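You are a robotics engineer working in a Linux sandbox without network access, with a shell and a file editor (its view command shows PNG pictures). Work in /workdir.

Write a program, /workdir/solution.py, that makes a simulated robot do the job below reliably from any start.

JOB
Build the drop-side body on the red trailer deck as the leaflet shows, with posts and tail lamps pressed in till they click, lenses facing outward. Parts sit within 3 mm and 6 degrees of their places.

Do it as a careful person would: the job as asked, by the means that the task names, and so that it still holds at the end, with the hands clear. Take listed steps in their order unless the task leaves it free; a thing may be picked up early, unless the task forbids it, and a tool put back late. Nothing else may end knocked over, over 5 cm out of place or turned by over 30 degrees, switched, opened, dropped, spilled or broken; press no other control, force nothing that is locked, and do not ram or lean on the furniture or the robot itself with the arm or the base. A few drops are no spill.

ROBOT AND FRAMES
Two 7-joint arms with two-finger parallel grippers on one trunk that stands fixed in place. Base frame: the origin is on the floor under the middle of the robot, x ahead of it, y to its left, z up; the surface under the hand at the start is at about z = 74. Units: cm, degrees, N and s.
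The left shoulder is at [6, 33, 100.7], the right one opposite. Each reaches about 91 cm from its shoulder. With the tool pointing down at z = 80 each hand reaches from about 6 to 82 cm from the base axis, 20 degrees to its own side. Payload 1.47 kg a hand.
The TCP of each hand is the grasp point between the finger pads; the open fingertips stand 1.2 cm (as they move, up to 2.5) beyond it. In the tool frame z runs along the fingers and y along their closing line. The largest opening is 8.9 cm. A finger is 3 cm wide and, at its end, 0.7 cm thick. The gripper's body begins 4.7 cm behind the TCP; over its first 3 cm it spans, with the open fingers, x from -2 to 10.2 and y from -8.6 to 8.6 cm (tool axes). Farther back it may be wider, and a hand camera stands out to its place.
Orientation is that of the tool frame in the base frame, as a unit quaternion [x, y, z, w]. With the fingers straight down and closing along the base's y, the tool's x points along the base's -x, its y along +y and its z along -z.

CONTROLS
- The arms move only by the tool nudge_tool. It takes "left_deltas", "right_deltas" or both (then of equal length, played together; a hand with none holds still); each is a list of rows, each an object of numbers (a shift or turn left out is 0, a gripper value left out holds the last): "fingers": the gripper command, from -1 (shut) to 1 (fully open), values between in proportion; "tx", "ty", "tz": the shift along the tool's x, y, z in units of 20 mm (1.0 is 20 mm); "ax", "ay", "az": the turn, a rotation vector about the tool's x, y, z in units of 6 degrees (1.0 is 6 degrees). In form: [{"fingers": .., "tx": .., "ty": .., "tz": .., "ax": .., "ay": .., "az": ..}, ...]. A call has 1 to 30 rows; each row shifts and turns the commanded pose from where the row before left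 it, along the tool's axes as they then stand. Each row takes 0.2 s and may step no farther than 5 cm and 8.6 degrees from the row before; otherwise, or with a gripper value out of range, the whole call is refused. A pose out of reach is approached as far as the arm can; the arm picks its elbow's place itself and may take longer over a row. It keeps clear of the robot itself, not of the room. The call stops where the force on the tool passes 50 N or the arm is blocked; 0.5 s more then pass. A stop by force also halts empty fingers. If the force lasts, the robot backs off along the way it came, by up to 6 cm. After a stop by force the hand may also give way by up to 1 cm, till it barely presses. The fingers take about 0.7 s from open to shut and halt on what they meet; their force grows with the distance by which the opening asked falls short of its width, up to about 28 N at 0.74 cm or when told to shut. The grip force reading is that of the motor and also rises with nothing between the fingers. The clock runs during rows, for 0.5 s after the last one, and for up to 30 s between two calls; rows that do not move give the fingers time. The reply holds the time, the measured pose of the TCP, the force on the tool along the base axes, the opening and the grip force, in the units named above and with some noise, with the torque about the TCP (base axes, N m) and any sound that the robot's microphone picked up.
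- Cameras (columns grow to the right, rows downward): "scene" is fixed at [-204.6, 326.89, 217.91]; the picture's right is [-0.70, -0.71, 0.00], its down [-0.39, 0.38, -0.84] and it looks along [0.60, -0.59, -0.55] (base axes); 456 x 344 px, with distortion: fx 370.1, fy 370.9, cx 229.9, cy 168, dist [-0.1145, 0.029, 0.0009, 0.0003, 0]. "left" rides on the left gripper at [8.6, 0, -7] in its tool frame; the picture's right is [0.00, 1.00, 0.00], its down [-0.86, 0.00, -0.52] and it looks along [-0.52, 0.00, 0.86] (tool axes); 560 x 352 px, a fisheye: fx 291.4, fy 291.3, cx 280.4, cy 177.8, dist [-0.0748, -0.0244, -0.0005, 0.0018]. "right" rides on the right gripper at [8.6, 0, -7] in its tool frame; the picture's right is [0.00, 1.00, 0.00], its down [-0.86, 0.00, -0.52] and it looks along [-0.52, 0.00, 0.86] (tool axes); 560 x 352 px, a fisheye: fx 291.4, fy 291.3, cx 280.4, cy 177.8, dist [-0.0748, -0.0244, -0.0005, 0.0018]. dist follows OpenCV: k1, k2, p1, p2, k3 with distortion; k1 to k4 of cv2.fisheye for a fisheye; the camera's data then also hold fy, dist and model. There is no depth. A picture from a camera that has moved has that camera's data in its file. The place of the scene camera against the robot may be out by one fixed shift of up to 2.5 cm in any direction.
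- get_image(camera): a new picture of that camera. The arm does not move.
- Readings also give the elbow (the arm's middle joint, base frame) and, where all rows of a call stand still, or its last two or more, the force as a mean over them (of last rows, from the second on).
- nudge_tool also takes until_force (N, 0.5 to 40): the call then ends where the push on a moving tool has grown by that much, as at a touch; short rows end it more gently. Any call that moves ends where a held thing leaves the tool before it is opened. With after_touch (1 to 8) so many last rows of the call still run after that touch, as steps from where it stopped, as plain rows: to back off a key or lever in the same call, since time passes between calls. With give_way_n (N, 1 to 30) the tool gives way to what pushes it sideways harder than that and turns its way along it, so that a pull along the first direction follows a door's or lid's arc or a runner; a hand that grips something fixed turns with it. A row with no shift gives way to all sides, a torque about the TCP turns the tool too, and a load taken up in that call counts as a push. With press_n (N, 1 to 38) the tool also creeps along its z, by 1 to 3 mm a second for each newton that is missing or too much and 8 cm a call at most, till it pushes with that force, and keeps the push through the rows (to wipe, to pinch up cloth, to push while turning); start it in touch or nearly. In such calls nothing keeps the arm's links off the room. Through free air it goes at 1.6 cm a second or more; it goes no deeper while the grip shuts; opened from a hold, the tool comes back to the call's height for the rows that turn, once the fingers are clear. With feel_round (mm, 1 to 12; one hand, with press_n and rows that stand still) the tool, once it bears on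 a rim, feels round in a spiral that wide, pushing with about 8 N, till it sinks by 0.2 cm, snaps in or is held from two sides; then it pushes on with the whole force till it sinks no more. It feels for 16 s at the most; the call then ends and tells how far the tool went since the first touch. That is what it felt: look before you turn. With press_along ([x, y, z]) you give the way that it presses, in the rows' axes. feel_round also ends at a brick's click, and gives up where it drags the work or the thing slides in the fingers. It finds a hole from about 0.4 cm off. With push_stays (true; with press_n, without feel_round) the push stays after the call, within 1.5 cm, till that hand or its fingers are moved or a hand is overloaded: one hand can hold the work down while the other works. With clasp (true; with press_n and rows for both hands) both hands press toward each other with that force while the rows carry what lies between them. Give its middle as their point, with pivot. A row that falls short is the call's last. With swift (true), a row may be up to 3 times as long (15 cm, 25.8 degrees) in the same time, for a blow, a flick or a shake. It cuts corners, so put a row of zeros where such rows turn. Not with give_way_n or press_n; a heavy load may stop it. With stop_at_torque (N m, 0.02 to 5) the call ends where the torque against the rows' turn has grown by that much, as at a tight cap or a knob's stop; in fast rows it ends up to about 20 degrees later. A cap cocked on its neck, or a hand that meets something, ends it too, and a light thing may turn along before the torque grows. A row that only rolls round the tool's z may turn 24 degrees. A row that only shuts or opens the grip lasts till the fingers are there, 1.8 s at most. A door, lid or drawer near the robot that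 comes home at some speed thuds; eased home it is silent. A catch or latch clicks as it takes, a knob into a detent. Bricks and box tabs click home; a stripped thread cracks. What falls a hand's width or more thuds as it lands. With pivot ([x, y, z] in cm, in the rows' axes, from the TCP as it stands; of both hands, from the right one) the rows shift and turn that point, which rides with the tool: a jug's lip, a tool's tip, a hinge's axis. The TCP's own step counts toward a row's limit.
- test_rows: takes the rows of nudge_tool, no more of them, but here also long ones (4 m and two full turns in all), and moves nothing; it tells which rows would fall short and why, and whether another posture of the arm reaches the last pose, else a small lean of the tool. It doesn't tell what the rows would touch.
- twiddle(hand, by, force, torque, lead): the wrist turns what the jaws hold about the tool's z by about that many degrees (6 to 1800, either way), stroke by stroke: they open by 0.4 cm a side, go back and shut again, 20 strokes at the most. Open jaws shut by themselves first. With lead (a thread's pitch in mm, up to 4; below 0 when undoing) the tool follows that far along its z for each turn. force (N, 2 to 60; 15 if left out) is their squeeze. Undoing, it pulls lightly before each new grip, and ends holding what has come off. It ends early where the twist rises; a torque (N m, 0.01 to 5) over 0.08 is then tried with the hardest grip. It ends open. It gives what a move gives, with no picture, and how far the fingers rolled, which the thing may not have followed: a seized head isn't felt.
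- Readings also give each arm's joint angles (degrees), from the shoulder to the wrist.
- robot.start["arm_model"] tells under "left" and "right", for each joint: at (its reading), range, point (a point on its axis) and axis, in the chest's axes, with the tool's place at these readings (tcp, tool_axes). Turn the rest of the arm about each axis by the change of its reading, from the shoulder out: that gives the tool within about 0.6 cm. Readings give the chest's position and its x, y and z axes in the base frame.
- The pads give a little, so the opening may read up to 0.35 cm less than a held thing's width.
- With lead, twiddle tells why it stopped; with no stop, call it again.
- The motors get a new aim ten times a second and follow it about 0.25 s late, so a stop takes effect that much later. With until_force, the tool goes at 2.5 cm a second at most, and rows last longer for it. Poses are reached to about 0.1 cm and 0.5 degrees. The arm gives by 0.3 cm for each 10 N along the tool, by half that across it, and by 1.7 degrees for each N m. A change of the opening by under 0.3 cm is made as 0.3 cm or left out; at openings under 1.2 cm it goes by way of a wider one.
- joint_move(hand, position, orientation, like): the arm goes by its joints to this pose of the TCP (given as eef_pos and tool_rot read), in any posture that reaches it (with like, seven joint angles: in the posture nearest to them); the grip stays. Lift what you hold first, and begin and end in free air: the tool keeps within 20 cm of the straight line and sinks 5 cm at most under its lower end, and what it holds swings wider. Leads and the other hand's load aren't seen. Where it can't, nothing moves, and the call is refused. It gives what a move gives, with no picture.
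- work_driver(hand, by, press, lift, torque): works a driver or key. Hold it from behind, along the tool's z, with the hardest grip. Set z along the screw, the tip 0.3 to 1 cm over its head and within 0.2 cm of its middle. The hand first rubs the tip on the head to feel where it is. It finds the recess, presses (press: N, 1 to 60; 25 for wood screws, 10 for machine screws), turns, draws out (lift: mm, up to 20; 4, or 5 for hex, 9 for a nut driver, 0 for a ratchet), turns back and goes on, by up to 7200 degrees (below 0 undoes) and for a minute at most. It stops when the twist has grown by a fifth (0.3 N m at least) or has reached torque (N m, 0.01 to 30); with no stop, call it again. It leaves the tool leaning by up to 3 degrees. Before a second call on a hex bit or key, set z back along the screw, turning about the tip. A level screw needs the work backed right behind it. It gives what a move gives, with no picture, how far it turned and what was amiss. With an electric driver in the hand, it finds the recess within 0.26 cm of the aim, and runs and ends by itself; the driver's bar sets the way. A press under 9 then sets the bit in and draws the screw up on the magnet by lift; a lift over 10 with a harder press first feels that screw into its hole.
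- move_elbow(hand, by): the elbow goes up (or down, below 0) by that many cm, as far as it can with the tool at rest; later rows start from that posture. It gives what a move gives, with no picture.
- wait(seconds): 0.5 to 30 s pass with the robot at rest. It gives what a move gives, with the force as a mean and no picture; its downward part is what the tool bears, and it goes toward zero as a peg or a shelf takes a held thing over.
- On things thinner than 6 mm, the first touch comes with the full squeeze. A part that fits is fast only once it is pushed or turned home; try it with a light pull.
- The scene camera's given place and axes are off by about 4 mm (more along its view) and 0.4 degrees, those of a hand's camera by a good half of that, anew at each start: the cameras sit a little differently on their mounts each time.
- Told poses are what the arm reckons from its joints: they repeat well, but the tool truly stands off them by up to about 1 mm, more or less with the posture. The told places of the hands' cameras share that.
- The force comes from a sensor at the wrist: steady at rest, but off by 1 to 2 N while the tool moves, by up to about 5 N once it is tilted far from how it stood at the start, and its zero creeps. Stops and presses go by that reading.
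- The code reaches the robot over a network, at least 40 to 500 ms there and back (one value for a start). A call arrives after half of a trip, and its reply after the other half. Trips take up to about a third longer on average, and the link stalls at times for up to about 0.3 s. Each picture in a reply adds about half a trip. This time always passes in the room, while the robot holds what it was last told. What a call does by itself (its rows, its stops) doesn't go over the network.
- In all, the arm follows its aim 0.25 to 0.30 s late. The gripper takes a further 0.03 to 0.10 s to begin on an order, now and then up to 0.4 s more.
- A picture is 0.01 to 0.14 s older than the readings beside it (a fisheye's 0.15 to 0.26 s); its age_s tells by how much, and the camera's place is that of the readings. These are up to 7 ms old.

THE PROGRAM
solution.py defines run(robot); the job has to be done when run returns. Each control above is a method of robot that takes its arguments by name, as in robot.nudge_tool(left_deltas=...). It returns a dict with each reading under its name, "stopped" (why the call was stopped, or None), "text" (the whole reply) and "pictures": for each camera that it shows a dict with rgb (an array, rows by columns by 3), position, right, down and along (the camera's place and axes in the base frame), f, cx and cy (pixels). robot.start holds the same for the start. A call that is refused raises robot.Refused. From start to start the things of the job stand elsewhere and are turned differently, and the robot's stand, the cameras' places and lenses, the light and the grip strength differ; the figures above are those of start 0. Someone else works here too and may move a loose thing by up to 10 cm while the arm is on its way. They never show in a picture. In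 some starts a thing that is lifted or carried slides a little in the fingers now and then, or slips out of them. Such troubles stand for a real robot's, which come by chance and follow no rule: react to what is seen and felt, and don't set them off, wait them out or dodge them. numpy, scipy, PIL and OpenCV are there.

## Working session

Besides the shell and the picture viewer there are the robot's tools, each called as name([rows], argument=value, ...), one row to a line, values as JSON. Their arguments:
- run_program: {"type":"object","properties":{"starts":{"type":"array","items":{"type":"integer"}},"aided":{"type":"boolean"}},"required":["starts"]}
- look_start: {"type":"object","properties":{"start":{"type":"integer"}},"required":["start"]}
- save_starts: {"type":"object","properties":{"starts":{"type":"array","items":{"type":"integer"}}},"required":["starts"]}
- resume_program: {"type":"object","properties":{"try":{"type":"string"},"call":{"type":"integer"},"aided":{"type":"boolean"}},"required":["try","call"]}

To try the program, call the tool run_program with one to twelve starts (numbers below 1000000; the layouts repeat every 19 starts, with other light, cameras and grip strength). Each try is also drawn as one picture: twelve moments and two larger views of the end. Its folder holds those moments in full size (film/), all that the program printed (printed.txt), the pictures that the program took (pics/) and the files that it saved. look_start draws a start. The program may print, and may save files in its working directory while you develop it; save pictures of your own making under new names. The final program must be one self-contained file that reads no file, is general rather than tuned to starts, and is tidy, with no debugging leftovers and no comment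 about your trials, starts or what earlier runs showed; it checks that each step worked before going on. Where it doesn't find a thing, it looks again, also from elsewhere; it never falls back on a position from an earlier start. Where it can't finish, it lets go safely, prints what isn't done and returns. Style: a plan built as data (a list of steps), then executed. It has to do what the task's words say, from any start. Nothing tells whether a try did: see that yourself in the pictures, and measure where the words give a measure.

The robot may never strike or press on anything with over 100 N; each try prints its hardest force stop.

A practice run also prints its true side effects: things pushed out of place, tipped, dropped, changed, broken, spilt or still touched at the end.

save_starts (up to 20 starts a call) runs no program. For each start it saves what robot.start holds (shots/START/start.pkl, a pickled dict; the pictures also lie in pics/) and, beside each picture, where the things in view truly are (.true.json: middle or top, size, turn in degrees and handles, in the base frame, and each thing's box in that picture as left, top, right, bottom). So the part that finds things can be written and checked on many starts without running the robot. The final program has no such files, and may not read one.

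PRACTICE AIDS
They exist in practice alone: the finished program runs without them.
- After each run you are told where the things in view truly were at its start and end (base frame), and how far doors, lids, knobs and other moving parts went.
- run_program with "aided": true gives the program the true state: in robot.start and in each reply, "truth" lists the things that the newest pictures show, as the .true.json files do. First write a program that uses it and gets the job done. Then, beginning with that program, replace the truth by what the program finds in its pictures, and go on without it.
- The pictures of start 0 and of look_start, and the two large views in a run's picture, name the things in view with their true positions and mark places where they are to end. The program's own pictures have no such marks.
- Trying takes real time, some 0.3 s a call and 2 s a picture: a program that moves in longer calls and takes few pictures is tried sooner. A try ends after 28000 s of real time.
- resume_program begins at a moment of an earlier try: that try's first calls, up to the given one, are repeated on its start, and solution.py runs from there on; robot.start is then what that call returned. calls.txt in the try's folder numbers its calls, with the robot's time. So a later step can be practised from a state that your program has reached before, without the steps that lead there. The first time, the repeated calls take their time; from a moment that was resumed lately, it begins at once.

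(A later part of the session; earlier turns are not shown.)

```bash
cd /workdir && cat src/20_shapes.py src/25_kinds.py
```

```text
# ---------------------------------------------------------------- the shapes of the kit

# The deck's frame lies in the middle of its top, with x toward the tail lamps.  Every part's frame
# lies where the part bears when it is fitted, with z up.  A holder's frame lies on the table.
DECK_HEIGHT = 4.6
POST_HEIGHT = 5.2
POCKET_DEPTH = 0.82
CRADLE_HEIGHT = 6.92
POST_HOLES = [(x, y) for x in (-16, 0, 16) for y in (-8, 8)]
LAMP_SLOTS = [(19.8, -5.5), (19.8, 5.5)]
ALONG_X = turn(y=90)
BOTH_SIDES = (np.eye(4), turn(z=180))
UPSIDE_DOWN = shift(z=4.6) @ turn(y=180)  # of a panel


def ledge_pieces():
    """The front ledge with its two pockets, and the rear one with its two slots."""
    rims = [((-22.18, -21.45), 7.0), ((-18.45, -17.05), 7.0), ((-21.45, -18.45), (-7.0, -5.32)),
            ((-21.45, -18.45), (0.52, 3.75)), ((-21.45, -18.45), (5.3, 7.0)),
            ((-21.45, -20.75), (3.75, 5.3)), ((-19.2, -18.45), (3.75, 5.3))]
    return ([block(GREY, x, y, (-POCKET_DEPTH, 0)) for x, y in rims]
            + [block(GREY, (-22.18, -17.05), 7.0, (-1.75, -POCKET_DEPTH)), block(GREY, (17.05, 21.18), 8.5, (-1.75, 0))]
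            + [block(HOLE, 0.24, 0.55, (0, 0.012), shift(x, y)) for x, y in LAMP_SLOTS])


def deck_shape():
    return Shape.of([block(RED, 17.05, 9.08, (-1.75, 0)), block(WOOD, 15.2, 7.19, (0, 0.012)),
                     block(ANY, 16.0, 6.0, (-DECK_HEIGHT, -1.75))] + ledge_pieces()
                    + [block(HOLE, 0.49, 0.49, (0, 0.012), shift(x, y)) for x, y in POST_HOLES], 0.2)


def post_shape():
    ribs = [block(RED, 0.27, 0.27, (0, POST_HEIGHT), shift(x, y)) for x in (-0.53, 0.53) for y in (-0.53, 0.53)]
    return Shape.of(ribs + [block(RED, 0.38, 0.38, (0, POST_HEIGHT)), block(RED, 0.42, 0.42, (-1.1, 0)),
                            block(RED, 0.33, 0.33, (-1.3, -1.1)), rod(STEEL, 0.25, (POST_HEIGHT, 6.2))], 0.12)


def panel_shape(colour, crest=False, stripes=False):
    pieces = [block(colour, 6.9, 0.3, (0, 4.6)), block(colour, 7.55, 0.2, (0, 4.6))]
    if crest:
        pieces.append(block(colour, 5.45, 0.23, (4.6, 6.8)))
        pieces += [block(colour, (-0.7, 0), 0.23, 1.3, side @ shift(6.2, 0, 5.7) @ turn(y=-34.3)) for side in BOTH_SIDES]
    painted = Shape.of(pieces + stripes * [block(ANY, 6.4, 0.31, (0.5, 4.1))], 0.2)
    return Shape(painted.solids, Shape.of(pieces, 0.2).edges, painted.faces)


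def bow_shape():
    outline = [(0, 6.65), (3.0, 6.5), (5.8, 6.1), (7.0, 5.6), (7.75, 4.7), (8.0, 3.6), (8.0, 1.3)]
    pieces = []
    for side in BOTH_SIDES:
        for (x0, z0), (x1, z1) in zip(outline, outline[1:]):
            slope = np.degrees(np.arctan2(z0 - z1, x1 - x0))
            pieces.append(block(STEEL, (-0.05, np.hypot(x1 - x0, z1 - z0) + 0.05), 0.5, 0.27,
                                side @ shift(x0, 0, z0) @ turn(y=slope)))
        pieces += [rod(STEEL, 0.7, (0, 1.3), side @ shift(8.0)), block(STEEL, (0.5, 0.75), 0.5, (6.85, 8.0), side)]
    return Shape.of(pieces, 0.15)


def pole_shape():
    return Shape.of([rod(STEEL, 0.41, 17.3, ALONG_X)]
                    + [rod(BLACK, 0.56, (17.3, 17.8), side @ ALONG_X) for side in BOTH_SIDES], 0.2)


def lamp_shape():
    lenses = [block(colour, (0.5, 0.7), 0.48, (0.06, 1.56), shift(0, y))
              for colour, y in ((RED, -1.05), (AMBER, 0), (RED, 1.05))]
    return Shape.of(lenses + [block(BLACK, 0.5, 1.7, (0, 1.62)), block(BLACK, 0.19, 0.5, (-1.02, 0))], 0.1)


def toolbox_shape():
    latches = [block(ANY, 1.44, 0.27, (1.55, 2.7), shift(0, y)) for y in (-1.6, 1.6)]
    return Shape.of([block(GREEN, 1.33, 2.75, (0, 2.5)), block(GREEN, 1.39, 2.8, (2.5, 3.05))] + latches, 0.15)


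def extinguisher_shape():
    return Shape.of([rod(RED, 0.66, (0, 1.3)), rod(STEEL, 0.67, (1.3, 2.43)), rod(RED, 0.66, (2.43, 3.1)),
                     rod(RED, 0.56, (3.1, 3.4)), rod(RED, 0.4, (3.4, 3.7)), rod(BLACK, 0.28, (3.7, 4.28))], 0.1)


def comb_shape():
    teeth = [block(BROWN, 0.8, 0.2, (0.8, 2.2), shift(x, 3.3 * slot + y))
             for x in (-5.8, 5.8) for slot in np.arange(6) - 2.5 for y in (-0.54, 0.54)]
    return Shape.of([block(BROWN, 7.03, 9.7, (0, 0.8))] + teeth, 0.25)


def pole_rest_shape():
    forks = [block(BROWN, 0.6, (0.5, 1.0), (2.95, 3.9), shift(x) @ side) for x in (-10, 10) for side in BOTH_SIDES]
    return Shape.of([block(BROWN, 11.0, 1.5, (0, 0.6))] + forks
                    + [block(BROWN, 0.6, 1.0, (0.6, 2.95), shift(x)) for x in (-10, 10)], 0.25)


def board_shape(x, y, height):
    return Shape.of([block(BROWN, x, y, (0, height))], 0.25)


def lamp_block_shape():
    return Shape.of([block(BROWN, 1.98, 3.6, (0, 1.5))]
                    + [block(HOLE, 0.57, 0.3, (1.5, 1.512), shift(0, y)) for y in (-2, 2)], 0.2)


def leaflet_shape():
    return Shape.of([block(WHITE, (0, 0.3), 21.0, (0, 29.8), shift(z=0.6) @ turn(y=29)),
                     block(ANY, (0.4, 15.0), 15.0, (0, 0.3))], 0.6)


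# ---------------------------------------------------------------- the gripper

WIDE_OPEN = 8.9
HALF_FINGER = 1.5
DOWN = turn(y=180)


def fingertip(opening):
    """How far the fingertips stand beyond the TCP."""
    return float(np.interp(opening, (2.7, 4.3, 5.8, 7.4, WIDE_OPEN), (2.5, 2.35, 2.1, 1.7, 1.2)))


def finger_pieces(opening, shut_to=None):
    """The fingers with their links and the palm; with shut_to, all the room that they sweep in shutting."""
    shut_to = opening if shut_to is None else shut_to
    tip, inner, outer = fingertip(shut_to), shut_to / 2, opening / 2
    return ([block(BLACK, HALF_FINGER, (inner, outer + 0.7), (tip - 1.6, tip), side) for side in BOTH_SIDES]
            + [block(BLACK, HALF_FINGER, (inner, outer + 1.3), (tip - 4.4, tip - 1.6), side) for side in BOTH_SIDES]
            + [block(BLACK, 1.6, (inner + 0.3, outer + 2.8), (tip - 6.4, tip - 4.4), side) for side in BOTH_SIDES]
            + [block(BLACK, 2.0, outer + 4.3, (-9.0, tip - 6.4))])


def housing_pieces():
    """The gripper's housing, its camera and the wrist."""
    return [block(ANY, 3.6, 5.4, (-17.0, -7.0)), block(ANY, (-5.9, -3.0), 1.8, (-12.0, -7.8)),
            block(ANY, (3.0, 10.9), 2.4, (-10.6, -6.3)), rod(ANY, 4.8, (-30.0, -17.0))]


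@lru_cache(maxsize=None)
def hand_body(opening, shut_to=None):
    """The room that a hand needs: itself with a margin that is narrow at the fingers and wider behind them."""
    pieces = finger_pieces(opening, shut_to) + housing_pieces()
    margins = [0.1] * 4 + [0.3] * 2 + [0.6] * (len(pieces) - 6)
    shape = Shape.of([(frame, half + margin, colour, is_round)
                      for (frame, half, colour, is_round), margin in zip(pieces, margins)], 1.0)
    return Body(shape.solids, np.vstack([shape.edge_points, shape.face_points]))


# ---------------------------------------------------------------- the kinds of things, and how to hold them

FEW_LEANS = (0, -20, 20)
LEANS = (0, -15, 15, -30, 30, -45, 45)
STEEP_LEANS = LEANS + (-60, 60)


@dataclass(eq=False)
class Grip:
    tool: np.ndarray   # the pose of the TCP in the part's frame
    width: float
    cost: float = 0.0
    play: float = 1.6  # how much wider the fingers stand as they come and go
    hold: int = -1     # grips that differ only by a symmetry of the part share this number

    @property
    def opening(self):
        return min(WIDE_OPEN, self.width + self.play)

    def closes_at(self, opening):
        """Whether shut fingers with this reading can have the part between them."""
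        return max(self.width - 0.38, 0.2) < opening < self.width + 0.4

    @cached_property
    def body(self):
        return hand_body(self.opening, self.width).at(self.tool)


def pinches(frame, width, depth, leans=LEANS, cost=0.0, play=Grip.play):
    """Grips that close along the y axis of a frame and reach down its z axis, so far past its origin."""
    grips = []
    for lean in leans:
        tip = turn(y=lean) @ shift(-HALF_FINGER * np.clip(lean / 30, -1, 1))
        lowest = tip[2, 3] - HALF_FINGER * abs(tip[2, 0])
        tool = frame @ shift(z=-depth - lowest) @ tip @ DOWN @ shift(z=-fingertip(width))
        grips += [Grip(tool @ side, width, cost + (lean / 18) ** 2, play) for side in BOTH_SIDES]
    return grips


def even_turns(count):
    return [turn(z=360 * i / count) for i in range(count)]


@dataclass(eq=False)
class Kind:
    name: str
    shape: Shape
    colours: tuple      # the colours that give it away
    rests: tuple = ()   # how it can lie on a flat top: its turn, and the yaw after which that looks the same
    twins: tuple = (np.eye(4),)  # the turns that leave it as it is
    holds: tuple = ()   # its grips, apart from those that its twins add
    entry: float = 0.0  # how far it sinks from the first touch of its socket to its seat
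    clicks: bool = False
    load: tuple = ()    # the parts that it holds at first, with their poses
    slack: tuple = (0.45, 5.0)  # how far it may seem to be off its seat, in cm and degrees
    marks: tuple = ()   # the heights of dark lines on its faces that tell its top from its foot

    @property
    def is_long(self):
        return self.shape.radius > 5

    @cached_property
    def grips(self):
        grips = {}
        for number, hold in enumerate(self.holds):
            behind_fingers = hold.body.solids.subset(slice(6, None))
            if not behind_fingers.meet(self.shape.body.points, 0.0):
                for tool in (twin @ hold.tool for twin in self.twins):
                    grips.setdefault(tuple(np.round(tool, 2).ravel() + 0.0), replace(hold, tool=tool, hold=number))
        return list(grips.values())

    def twin_near(self, T, other):
        """Of the poses in which the thing looks as it does at T, the one that is turned least from another."""
        return min((T @ twin for twin in self.twins), key=lambda T: angle_between(T, other))

    def lying(self, height):
        """Its poses at rest on a top of this height, over the origin, each with its period of yaw."""
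        return [(shift(z=height - carry(T, self.shape.face_points)[:, 2].min())
                 @ pose(-carry(T, self.shape.centre) * (1, 1, 0)) @ T, period) for T, period in self.rests]


def lamp_kind():
    """A lying lamp is taken low by its ends, which leaves their upper half to the other hand."""
    front, back = shift(0.5) @ turn(y=90), shift(-0.5) @ turn(y=-90)
    holds = (pinches(shift(z=1.6), 3.4, 0.7, (0, -15, 15, -30, 30))
             + pinches(shift(z=-0.87) @ front, 3.4, 0.83, (0,), cost=1)
             + pinches(shift(z=-0.87) @ back, 3.4, 1.03, (0,), cost=1)
             + pinches(shift(z=0.8) @ front, 3.4, 0.83, STEEP_LEANS, play=1.2)
             + pinches(shift(z=0.2) @ front, 3.4, 0.83, (45, 52), cost=4)
             + pinches(shift(z=1.4) @ front, 3.4, 0.83, (-45, -52), cost=4)
             + pinches(shift(z=0.3) @ front @ turn(z=90), 2.64, 0.83, STEEP_LEANS, cost=3, play=1.2)
             + pinches(shift(z=0.8) @ back, 3.4, 1.03)
             + pinches(turn(x=180), 3.4, 0.62, (0, -30, 30), cost=2))
    rests = ((turn(y=-90), 360), (turn(y=90), 360), (turn(x=180), 360))
    return Kind("tail lamp", lamp_shape(), (RED, AMBER, BLACK), rests, holds=holds, entry=1.02, clicks=True)


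def toolbox_kind():
    lid, end = shift(z=3.05), shift(0, 2.75, 1.5) @ turn(x=-90)
    holds = (pinches(lid @ turn(z=90), 2.8, 1.7) + pinches(lid, 5.6, 1.7, cost=1)
             + pinches(shift(1.39, 0, -0.45) @ turn(y=90), 5.5, 2.0, (0,), cost=2)
             + pinches(shift(1.39, 0, 1.5) @ turn(y=90), 5.5, 2.0, FEW_LEANS, cost=3)
             + pinches(turn(x=180), 5.5, 1.2, cost=3) + pinches(turn(x=180) @ turn(z=90), 2.7, 1.2, cost=3)
             + pinches(end @ turn(z=90), 2.8, 1.5, cost=3))
    rests = ((np.eye(4), 180), (turn(y=90), 360), (turn(x=180), 180), (turn(x=90), 360))
    return Kind("toolbox", toolbox_shape(), (GREEN,), rests, BOTH_SIDES, holds, POCKET_DEPTH)


def extinguisher_kind():
    holds = (pinches(shift(z=3.4), 1.35, 1.9, STEEP_LEANS)
             + pinches(shift(0.65, 0, -0.3) @ turn(y=90), 1.35, 1.12, (0, 20), cost=2)
             + pinches(shift(0.65, 0, 1.7) @ turn(y=90), 1.35, 1.12, cost=2))
    rests = ((np.eye(4), 1), (turn(y=90), 360))
    return Kind("fire extinguisher", extinguisher_shape(), (RED,), rests, even_turns(12), holds, POCKET_DEPTH)


def post_kind():
    holds = pinches(shift(z=POST_HEIGHT), 1.6, 2.45) + pinches(turn(x=180), 1.6, 1.5, FEW_LEANS, cost=3)
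    for z, leans in ((0.9, (0, 20)), (2.6, LEANS), (4.4, (0, -20))):
        holds += pinches(shift(0.8, 0, z) @ turn(y=90), 1.6, 1.35, leans, cost=2)
    return Kind("post", post_shape(), (RED,), ((turn(y=90), 360),), even_turns(4), holds, 1.3, clicks=True)


def panel_kind(name, colour, marks, height=4.6, thickness=0.6, **looks):
    holds = pinches(shift(7.55, 0, 2.3) @ turn(y=90), thickness, 2.6, cost=4)
    for x, cost in ((0, 0), (2.5, 1), (4.5, 2.5)):
        holds += pinches(shift(x, 0, height), thickness, 1.9, STEEP_LEANS, cost)
    for x in (0, 4.5):
        holds += pinches(shift(x) @ turn(y=180), thickness, 1.9, cost=4)
    for x in (0, -3.8, 3.8) + ((-2.0, 2.0) if "crest" in looks else (-6.0, 6.0)):
        holds += pinches(shift(x, 0.3, height / 2) @ turn(x=-90), height, 0.47, FEW_LEANS, 3 + abs(x) / 2, play=1.2)
    rests = ((turn(x=90), 360),)
    return Kind(name, panel_shape(colour, **looks), (colour,), rests, BOTH_SIDES, holds, POST_HEIGHT,
                slack=(0.16, 3.0), marks=marks)


def bow_kind():
    holds = pinches(shift(z=CRADLE_HEIGHT), 1.0, 1.1) + pinches(shift(4.0, 0, 6.63), 1.0, 1.1, cost=2)
    for x, z, slope in ((2.6, 6.52, 3), (4.4, 6.3, 8), (6.4, 5.85, 23), (8.0, 3.0, 90)):
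        for side in (1, -1):
            station = shift(side * x, 0, z) @ turn(y=side * slope)
            holds += pinches(station @ shift(y=0.5) @ turn(x=-90), 0.55, 0.85, FEW_LEANS, cost=2 + x / 3)
        if slope > 10:
            holds += pinches(station @ shift(z=0.27), 1.0, 1.1, (0, -30, 30), cost=30)
    holds += pinches(shift(3.0, 0, 6.25) @ turn(y=180), 1.0, 1.1, (0, -30, 30), cost=5)
    return Kind("roof bow", bow_shape(), (STEEL,), ((turn(x=90), 360),), BOTH_SIDES, holds, 1.1, slack=(0.3, 2.5))


def pole_kind():
    holds = [grip for x, cost in ((3.2, 0), (6.0, 1), (12.8, 6), (15.2, 9)) for grip in
             pinches(shift(x), 0.8, 0.9, (0, -20, 20, -40, 40, 60), cost) + pinches(shift(x), 0.8, 0.35, (0,), cost + 4)]
    twins = [side @ turn(x=roll) for side in BOTH_SIDES for roll in range(0, 360, 20)]
    return Kind("ridge pole", pole_shape(), (STEEL,), ((np.eye(4), 180),), twins, holds, 1.1, slack=(0.16, 3.0))


def holder_kind(name, shape, colours, period, load=(), holds=()):
    return Kind(name, shape, colours, ((np.eye(4), period),), holds=holds, load=load)


LAMP, TOOLBOX, EXTINGUISHER = lamp_kind(), toolbox_kind(), extinguisher_kind()
POST, BOW, POLE = post_kind(), bow_kind(), pole_kind()
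SIDE_PANEL = panel_kind("side panel", GREY, (1.02, 2.04, 3.06))
TAILGATE = panel_kind("tailgate", YELLOW, (0.75,), stripes=True)
HEADBOARD = panel_kind("headboard", BLUE, (), 6.8, 0.46, crest=True)

DECK = holder_kind("deck", deck_shape(), (RED, GREY), 360)
LEDGES = Shape.of(ledge_pieces(), 0.2)
POST_BLOCK = holder_kind("post block", board_shape(7.05, 4.4, 2.0), (RED,), 180,
                         [(POST, shift(x, y, 2.0)) for x in (-4.7, 0, 4.7) for y in (-2.35, 2.35)])
COMB = holder_kind("panel comb", comb_shape(), (GREY, YELLOW, BLUE), 360,
                   [(kind, shift(0, 3.3 * (slot - 2.5), 0.8))
                    for slot, kind in enumerate([SIDE_PANEL] * 4 + [TAILGATE, HEADBOARD])],
                   [grip for x in (-5.8, 5.8) for y in (-8.25, -4.95, 8.25)
                    for grip in pinches(shift(x, y, 2.2), 1.5, 0.8, (0, -15, 15), play=0.9)])
BOW_RACK = holder_kind("bow rack", board_shape(9.15, 5.4, 1.0), (STEEL,), 180, [(BOW, shift(0, y, 1.0)) for y in (-4, 0, 4)])
POLE_REST = holder_kind("pole rest", pole_rest_shape(), (STEEL, BROWN), 180, [(POLE, shift(z=3.4))])
LAMP_BLOCK = holder_kind("lamp block", lamp_block_shape(), (BROWN,), 180)
LEAFLET = holder_kind("leaflet", leaflet_shape(), (WHITE,), 360)


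@dataclass
class Step:
    """Parts of one kind that go to these seats on the deck, in any order."""
    kind: Kind
    seats: list


PLAN = [
    Step(LAMP, [shift(x, y) for x, y in LAMP_SLOTS]),
    Step(EXTINGUISHER, [shift(-19.97, 4.53, -POCKET_DEPTH)]),
    Step(TOOLBOX, [shift(-19.95, -2.4, -POCKET_DEPTH)]),
    Step(POST, [shift(x, y) for x, y in POST_HOLES]),
    Step(SIDE_PANEL, [shift(x, y) for x in (-8, 8) for y in (-8, 8)]),
    Step(TAILGATE, [shift(16) @ turn(z=90)]),
    Step(HEADBOARD, [shift(-16) @ turn(z=90)]),
    Step(BOW, [shift(x, 0, POST_HEIGHT) @ turn(z=90) for x in (-16, 0, 16)]),
    Step(POLE, [shift(z=POST_HEIGHT + CRADLE_HEIGHT + 0.45)]),
]
```

```bash
cd /workdir && cat src/50_bench.py src/60_routes.py src/62_travel.py
```

```text
# ---------------------------------------------------------------- what is where

@dataclass(eq=False)
class Thing:
    """A thing on the bench.  It rides with its parent, if it has one: a holder, the deck or an arm."""
    kind: Kind
    local: np.ndarray
    parent: object = None
    seat: np.ndarray = None  # where it has been fitted
    socket: tuple = None     # the holder and the pose in it that it last left or was about to take
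    lost: bool = False
    refits: int = 0          # how often it had to be fitted anew
    clarity: float = 0.5     # the share of its edges that a view has to show to confirm it

    @property
    def T(self):
        return self.local if self.parent is None else self.parent.T @ self.local

    @property
    def centre(self):
        return carry(self.T, self.kind.shape.centre)

    def put(self, T, parent):
        self.local, self.parent, self.lost = (T if parent is None else inverse(parent.T) @ T), parent, False

    def lose(self):
        """Notes that the thing is no longer where it was."""
        if isinstance(self.parent, Thing):
            self.socket = self.socket or (self.parent, self.local)
        self.put(self.T, None)
        self.seat, self.lost = None, True


class Bench:
    """All that is known of the table and the things on it.  Until seen, its right end and its back count as taken."""

    def __init__(self, arms):
        self.arms, self.things, self.deck = arms, [], None
        wall = min([-53] + [arm.body.at(arm.T).points[:, 1].min() - 2 for arm in arms])
        self.clutter = [block(ANY, (-30, 120), (-90, wall), (70, 200)), block(ANY, (86, 120), (-70, 130), (70, 102))]

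    @property
    def comb(self):
        return next(thing for thing in self.things if thing.kind is COMB)

    def add(self, kind, T):
        thing = Thing(kind, T)
        self.things += [thing] + [Thing(part, local, thing) for part, local in kind.load]
        return thing

    def family(self, thing):
        return [thing] + [other for other in self.things if other.parent is thing]

    def shape_of(self, thing):
        """The shape of a thing together with all that it bears."""
        return Shape.group([(member.kind.shape, inverse(thing.T) @ member.T) for member in self.family(thing)])

    def others(self, without):
        return [thing for thing in self.things if thing not in without and not thing.lost]

    def solids(self, without=()):
        return Solids.join([TABLE] + [thing.kind.shape.solids.at(thing.T) for thing in self.others(without)])

    def scenery(self, without=()):
        """All that the cameras may see: the known things, the clutter and what lies in front of the table."""
        return Solids.join([self.solids(without), Solids.of(self.clutter + [FOREGROUND])])

    def room(self, without=()):
        """All that a hand has to keep clear of, apart from the other hand."""
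        fixed = Solids.join([TABLE, Solids.of(self.clutter)])
        tops = fixed.frames[:, :3, 3] + fixed.halves * UP
        return Body.join([Body(fixed, tops)] + [thing.kind.shape.body.at(thing.T) for thing in self.others(without)])

    def top(self):
        """The height of the highest thing of the kit that stands on the table."""
        standing = [thing for thing in self.others([arm.load for arm in self.arms]) if thing.kind is not LEAFLET]
        return max([TABLE_Z + 10] + [carry(thing.T, thing.kind.shape.body.points)[:, 2].max() for thing in standing])

    def floors(self, point):
        """The heights of the flat tops around a point, on which a part that falls there can come to lie."""
        boards = [thing.kind.shape.solids.subset([0]).at(thing.T) for thing in self.others(()) if not thing.kind.entry]
        return [TABLE_Z] + [board.frames[0, 2, 3] + board.halves[0, 2] for board in boards if board.frames[0, 2, 2] > 0.99
                            and board.gaps(np.array([[point[0], point[1], TABLE_Z]]))[0, 0] < 12]


# ---------------------------------------------------------------- the way of a part to its seat

PASS_COST, REST_COST, DRAG_COST, FAILURE_COST = 20.0, 25.0, 5.0, 15.0
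HARD, DEAREST = 25.0, 200.0
MIDDLE = np.array([46.0, 0.0])


@dataclass(eq=False)
class Move:
    """One act of one arm: "take", "offer", "rest", "drag", "sweep" or "seat", with the part at the given pose."""
    act: str
    arm: Arm
    grip: Grip
    place: np.ndarray
    seat: np.ndarray = None


def hover(tool):
    """The pose from which a hand looks before it goes in."""
    return shift(-2, 0, 3) @ tool @ shift(z=-5)


def threshold(tool):
    """The pose from which a hand goes straight in."""
    return tool @ shift(z=-3)


def strains(arm, tools, lift=3.0):
    """How hard it is for the arm to come to each of these poses and to rise from it."""
    tools = np.array(tools).reshape(-1, 4, 4)
    from_berth = [np.linalg.norm((tools @ shift(z=z) - arm.partner.berth)[:, :2, 3], axis=1) for z in (0, -WRIST)]
    costs, usable = np.full(len(tools), np.inf), (tools[:, 2, 2] < 0.1) & (np.minimum(*from_berth) > 18)
    tools = tools[usable]
    stages = np.stack([tools, hover(tools), shift(z=lift) @ tools])
    camera_low = np.maximum(0, -tools[:, 2, 0])
    costs[usable] = arm.kinematics.solve(stages)[1].reshape(3, -1).max(axis=0) + 6 * camera_low
    return costs


def has_room(grip, place, room):
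    """Whether a hand can come to this grip on a part at this place."""
    tool = place @ grip.tool
    hand = hand_body(grip.opening)
    return not any(body.touches(room) for body in (grip.body.at(place), hand.at(threshold(tool)), hand.at(hover(tool))))


class Router:
    """Searches for the cheapest moves that bring a part to one of the seats.

    A part goes there in one hand if it can; else it is passed to the other hand or laid down and taken anew.
    """

    def __init__(self, bench, part, seats, shunned=()):
        self.bench, self.part, self.seats, self.shunned = bench, part, seats, shunned
        self.grips, self.room = part.kind.grips, bench.room(without=[part])
        self.verdicts = {}

    def route(self):
        """The cost and the moves; no moves if there is no way."""
        queue, order, reached = [], itertools.count(), set()

        def extend(route, cost, options):
            for extra, moves in options:
                if cost + extra < DEAREST:
                    heapq.heappush(queue, (cost + extra, next(order), route, moves))

        arm = self.part.parent
        if isinstance(arm, Arm):
            extend([], 0.0, self.onward(arm, arm.grip, FAILURE_COST * len(self.shunned)))
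        else:
            extend([], 0.0, self.takes(self.part.T))
        while queue:
            cost, _, route, moves = heapq.heappop(queue)
            first, last = moves[0], moves[-1]
            state = (last.arm, last.grip.hold) if last.act == "take" else id(last.place)
            if state in reached or not self.is_free(last):
                continue
            if first.place is None:
                extend(route, cost, self.meetings(*moves))
            elif last.act == "seat":
                return cost, route + moves
            else:
                reached.add(state)
                extend(route + moves, cost, self.onward(last.arm, last.grip) if last.act == "take" else self.takes(last.place))
        return np.inf, []

    def is_free(self, move):
        if move not in self.verdicts:
            self.verdicts[move] = has_room(move.grip, move.place, self.room)
        return self.verdicts[move]

    def toll(self, grip):
        """What a grip costs for having failed before."""
        return FAILURE_COST * self.shunned.count(grip)

    def takes(self, place):
        return [(strain + grip.cost + self.toll(grip), [Move("take", arm, grip, place)]) for arm in self.bench.arms
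                for grip, strain in zip(self.grips, strains(arm, [place @ grip.tool for grip in self.grips]))]

    @cached_property
    def seatings(self):
        """For each arm and hold: the ways to seat the part, with their costs."""
        seatings = defaultdict(list)
        for arm, seat in itertools.product(self.bench.arms, self.seats):
            place = self.bench.deck.T @ seat
            tools = place @ np.array([grip.tool for grip in self.grips])
            lean = np.degrees(np.arccos(np.clip(-tools[:, 2, 2], -1, 1)))
            for grip, cost in zip(self.grips, strains(arm, tools, self.part.kind.entry + 2) + (lean / 12) ** 2):
                if cost < DEAREST:
                    seatings[arm, grip.hold].append((cost + self.toll(grip), Move("seat", arm, grip, place, seat)))
        return seatings

    def best_seating(self, arm, grip):
        """The cheapest way to seat the part from this grip: a list of one or none."""
        options = sorted(self.seatings[arm, grip.hold], key=lambda option: option[0])
        return list(itertools.islice((option for option in options if self.is_free(option[1])), 1))

    def onward(self, arm, grip, doubt=0.0):
        """What can follow once this arm holds the part by this grip.  Doubt makes passing it on dearer."""
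        options = [(cost, [move]) for cost, move in self.best_seating(arm, grip)]
        options += [(PASS_COST + doubt + cost + other.cost, [Move("offer", arm, grip, None), Move("take", arm.partner, other, None), move])
                    for other in self.grips if np.linalg.norm((grip.tool - other.tool)[:3] @ (0, 0, -WRIST, 1)) > 22
                    for cost, move in self.best_seating(arm.partner, other)]
        return options + self.rests(arm, grip, self.rest_places)

    def rests(self, arm, grip, places):
        moves = [Move("rest", arm, twin, place) for twin in self.grips if twin.hold == grip.hold for place in places]
        costs = REST_COST + strains(arm, [move.place @ move.grip.tool for move in moves])
        return [(cost, [move]) for move, cost in zip(moves, costs) if cost < DEAREST]

    def meetings(self, offer, take, seating):
        """These moves at the best place where both hands can hold the part, with the cost: a list of one or none."""
        if not (has_room_beside(offer.grip, take.grip) and has_room_beside(take.grip, offer.grip)):
            return []
        left, right = (carry(move.grip.tool, (0, 0, -WRIST)) for move in sorted((offer, take), key=lambda move: move.arm.hand))
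        middle, across = (offer.grip.tool[:3, 3] + take.grip.tool[:3, 3]) / 2, unit(left - right)
        ahead = unit(np.cross(across, (left + right) / 2 - middle + offer.grip.tool[:3, 0]))
        upright = inverse(pose(middle, np.c_[ahead, across, np.cross(ahead, across)]))
        places = np.array([shift(x, 0, z) @ turn(y=-roll) @ upright
                           for x in (42, 50, 58) for z in (86, 92, 98, 104) for roll in (0, 25, 50)])
        costs = sum(strains(move.arm, places @ move.grip.tool) for move in (offer, take)) / 2 + 0.2 * (places[:, 2, 3] - 86)
        both = Body.join([self.part.kind.shape.body] + [offer.grip.body, take.grip.body])
        for i in np.argsort(costs):
            if costs[i] < DEAREST and not both.at(places[i]).touches(self.room, 3.0):
                return [(costs[i], [replace(offer, place=places[i]), replace(take, place=places[i]), seating])]
        return []

    @cached_property
    def free_spots(self):
        """Spots of the table or of the deck's planks that have room for the part."""
        spots = [np.array([x, y, TABLE_Z]) for x in range(36, 67, 5) for y in range(-30, 31, 5)]
        spots += [carry(self.bench.deck.T, (x, 0, 0)) for x in (-8, 0, 8)]
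        ring = np.array([(r * np.cos(a), r * np.sin(a), z) for r in np.arange(0, self.part.kind.shape.radius + 3.5)
                         for a in spaced(np.pi, 0.25) for z in (0.5, 3.0)])
        spots.sort(key=lambda spot: np.linalg.norm(spot[:2] - MIDDLE))
        return list(itertools.islice((spot for spot in spots if not self.room.solids.meet(spot + ring, 0.3)), 2))

    @cached_property
    def rest_places(self):
        """Poses in which the part could be laid down."""
        return [shift(*spot[:2]) @ turn(z=yaw) @ rest for spot in self.free_spots
                for rest, period in self.part.kind.lying(spot[2] + 0.04) for yaw in range(0, period, 30)]


def has_room_beside(grip, other):
    """Whether a hand can come to one grip of a part while the other hand has the other grip."""
    hand = hand_body(grip.opening)
    return not any(body.touches(other.body) for body in (grip.body, hand.at(threshold(grip.tool)), hand.at(grip.tool @ shift(z=-7))))


def drag_corner(by):
    """A holder is pulled aside first and then nearer, and pushed back the other way round."""
    return by * ((1, 0, 0) if by[0] > 0 else (0, 1, 0))


def drags(bench, holder, shifts):
    """For each of these shifts by which a hand can drag the holder: the move."""
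    around, nearby = bench.room(without=bench.family(holder)), bench.room(without=[holder])
    body, grips = bench.shape_of(holder).body, holder.kind.grips
    takes = [(strain + grip.cost, Move("drag", arm, grip, holder.T)) for arm in bench.arms
             for grip, strain in zip(grips, strains(arm, [holder.T @ grip.tool for grip in grips])) if strain < DEAREST]
    takes = [move for _, move in sorted(takes, key=lambda option: option[0]) if has_room(move.grip, move.place, nearby)]
    for by in shifts:
        corner = drag_corner(by)
        way = (by, (by + corner) / 2, corner, corner / 2)
        if not any(body.at(moved(holder.T, stage + 0.7 * UP)).touches(around, 0.4) for stage in way):
            ends = (replace(take, place=moved(take.place, by)) for take in takes)
            yield from itertools.islice((move for move in ends if has_room(move.grip, move.place, around)
                                         and strains(move.arm, move.place @ move.grip.tool)[0] < DEAREST), 1)


def open_ground(part, room):
    """The shifts that take a loose part away from what hems it in, best first."""
    points = carry(part.T, part.kind.shape.body.points) + 0.4 * UP
    solids = room.solids.subset(room.solids.gaps(part.centre[None])[:, 0] < part.kind.shape.radius + 16)
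    tightest, worths = min(0.0, solids.gaps(points).min()) - 0.1, []
    for length, bearing in itertools.product((3, 5, 8), range(0, 360, 15)):
        by = carry(turn(z=bearing), (length, 0, 0))
        if not any(solids.meet(points + share * by, tightest) for share in (0.15, 0.3, 0.5, 0.75, 1)):
            centre = part.centre + by + 0.4 * UP
            floor = centre[2] - solids.cast(centre, -UP[None])[0][0]
            higher = solids.subset(solids.bounds()[1][:, 2] > floor + 0.5)
            landed = points + by + (floor - points[:, 2].min()) * UP
            clearance = min(higher.gaps(landed + rise * UP).min(initial=6.0) for rise in (0, 2, 4))
            remote = max(0.0, np.linalg.norm(centre[:2] - MIDDLE) - 15)
            worths.append((clearance - 0.2 * length - 0.2 * remote, by))
    return [by for _, by in sorted(worths, key=lambda option: -option[0])]


def plan_sweep(bench, part):
    """A move that pulls a part for which there is no grip into the open, with the shut fingers pressed on it."""
    shape, room = part.kind.shape, bench.room(without=[part])
    tops = carry(part.T, shape.face_points)[shape.face_normals @ part.T[2, :3] > 0.4]
    tops = tops[np.argsort(-tops[:, 2])]
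    tops = tops[np.unique(np.rint((tops - part.centre)[:, :2] / (0.6 + shape.radius / 5)), axis=0, return_index=True)[1]]
    tips = [tip for top in tops for yaw in range(0, 180, 30) for tip in
            pinches(inverse(part.T) @ pose(top) @ turn(z=yaw), 0.0, -0.2, (0, -25, 25, -45, 45),
                    cost=3 * np.linalg.norm((top - part.centre)[:2]), play=0.0)]
    options = [(strain + tip.cost, Move("sweep", arm, tip, part.T)) for arm in bench.arms
               for tip, strain in zip(tips, strains(arm, [part.T @ tip.tool for tip in tips])) if strain < DEAREST]
    moves = (move for _, move in sorted(options, key=lambda option: option[0]) if has_room(move.grip, move.place, room))
    for by, move in itertools.product(open_ground(part, room)[:12], itertools.islice(moves, 12)):
        end = moved(part.T, by)
        if (all(has_room(move.grip, between(part.T, end, share), room) for share in (0.5, 1))
                and strains(move.arm, end @ move.grip.tool)[0] < DEAREST):
            return [replace(move, place=end)]
    return []


def plan_set_down(bench, arm):
    """A move that rids the hand of its load on a free spot: in one of the part's rests, or else just as it hangs."""
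    part, router = arm.load, Router(bench, arm.load, [])
    foot = np.r_[part.centre[:2], carry(part.T, part.kind.shape.face_points)[:, 2].min()]
    hanging = [pose(spot) @ turn(z=yaw) @ pose(-foot) @ part.T for spot in router.free_spots for yaw in range(0, 360, 30)]
    for places in (router.rest_places, hanging):
        for _, moves in sorted(router.rests(arm, arm.grip, places), key=lambda option: option[0]):
            if router.is_free(moves[0]):
                return moves
    return []


def plan_moves(bench, part, seats, shunned=()):
    """The next moves for a part: its route to a seat or, where that is hard, a drag of the comb that eases it."""
    cost, moves = Router(bench, part, seats, shunned).route()
    comb = bench.comb
    if cost > HARD if part.parent is comb else not moves and not isinstance(part.parent, Arm):
        shifts = sorted((np.array([x, y, 0.0]) for x in range(0, -13, -2) for y in range(-12, 13, 2)), key=np.linalg.norm)
        home = comb.T
        for drag in drags(bench, comb, shifts[1:]):
            toll = DRAG_COST + 4 * distance(home, drag.place)
            if cost - toll < (HARD / 3 if part.parent is comb else DEAREST):
                break
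            comb.put(drag.place, None)
            eased = Router(bench, part, seats, shunned).route()[0] + toll
            comb.put(home, None)
            cost, moves = min((cost, moves), (eased, [drag]), key=lambda option: option[0])
    return moves


# ---------------------------------------------------------------- getting about

TRUNK = Shape.of([block(ANY, (-20, 14), 24, (60, 150))], 4.0).body


def straight(A, B):
    count = 1 + int(max(distance(A, B) / 2.5, angle_between(A, B) / 12))
    return [between(A, B, (i + 1) / count) for i in range(count)]


class Pilot:
    """Takes a hand from place to place without touching anything."""

    def __init__(self, bench):
        self.bench = bench

    def room_for(self, arm):
        return Body.join([self.bench.room(without=[arm.load]), hand_body(round(arm.partner.opening, 1)).at(arm.partner.T)])

    @staticmethod
    def aloft(arm, T, height, pull):
        """The pose T, raised till all that the hand bears is at this height, and drawn in to within easy reach."""
        T = moved(T, UP * max(0.0, height - arm.body.at(T).points[:, 2].min()))
        inward = np.array([44 - T[0, 3], 22 * arm.side - T[1, 3], 0])
        poses = [moved(T, unit(inward) * min(by, np.linalg.norm(inward))) for by in pull + np.arange(0, 40, 2)]
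        joints, strain = arm.kinematics.solve(poses)
        best = int(np.argmin(np.maximum(strain, 15)))
        return poses[best], joints[best], np.isfinite(strain[best])

    def ways(self, arm, target):
        """Pairs of poses over the hand and over its target, between which the arm can swing clear of everything."""
        room, body = self.room_for(arm), arm.body
        with_trunk = Body.join([room, TRUNK])
        for pull, rise in sorted(itertools.product((0, 8, 16, 28), (3, 8, 15)), key=sum):
            (first, here, _), (last, there, reached) = (self.aloft(arm, T, self.bench.top() + rise, pull) for T in (arm.aim, target))
            if abs(here - arm.joints).max() > 60:
                here = arm.joints
            swing = arm.kinematics.forward(np.linspace(here, there, 3 + int(abs(there - here).max() / 8)))[0]
            leaving = itertools.dropwhile(lambda T: body.at(T).touches(room), [arm.aim] + straight(arm.aim, first))
            if reached and not (any(body.at(T).touches(with_trunk, 1.5) for T in swing[1:])
                                or any(body.at(T).touches(room) for T in [*leaving, *straight(target, last)])):
                yield first, last

    def travel(self, arm, target):
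        """Brings the hand to the target, which lies in free air."""
        near = distance(arm.aim, target) < 12 and angle_between(arm.aim, target) < 20
        if not near or any(arm.body.at(T).touches(self.room_for(arm)) for T in straight(arm.aim, target)):
            for first, last in self.ways(arm, target):
                if distance(arm.aim, first) > 0.5:
                    arm.slide(first, pace=2.5)
                if arm.swing(last):
                    break
            else:
                raise Trouble("there is no clear way for the %s hand" % arm.hand)
        for _ in range(2):
            before = arm.aim
            there = distance(before, target) < 0.05 and angle_between(before, target) < 0.3
            if not there and not arm.slide(target, until_force=7):
                arm.slide(before, pace=2.0)
                raise Trouble("the %s hand met something on its way" % arm.hand)

    def park(self, arm):
        if distance(arm.T, arm.berth) > 1:
            self.travel(arm, arm.berth)
```

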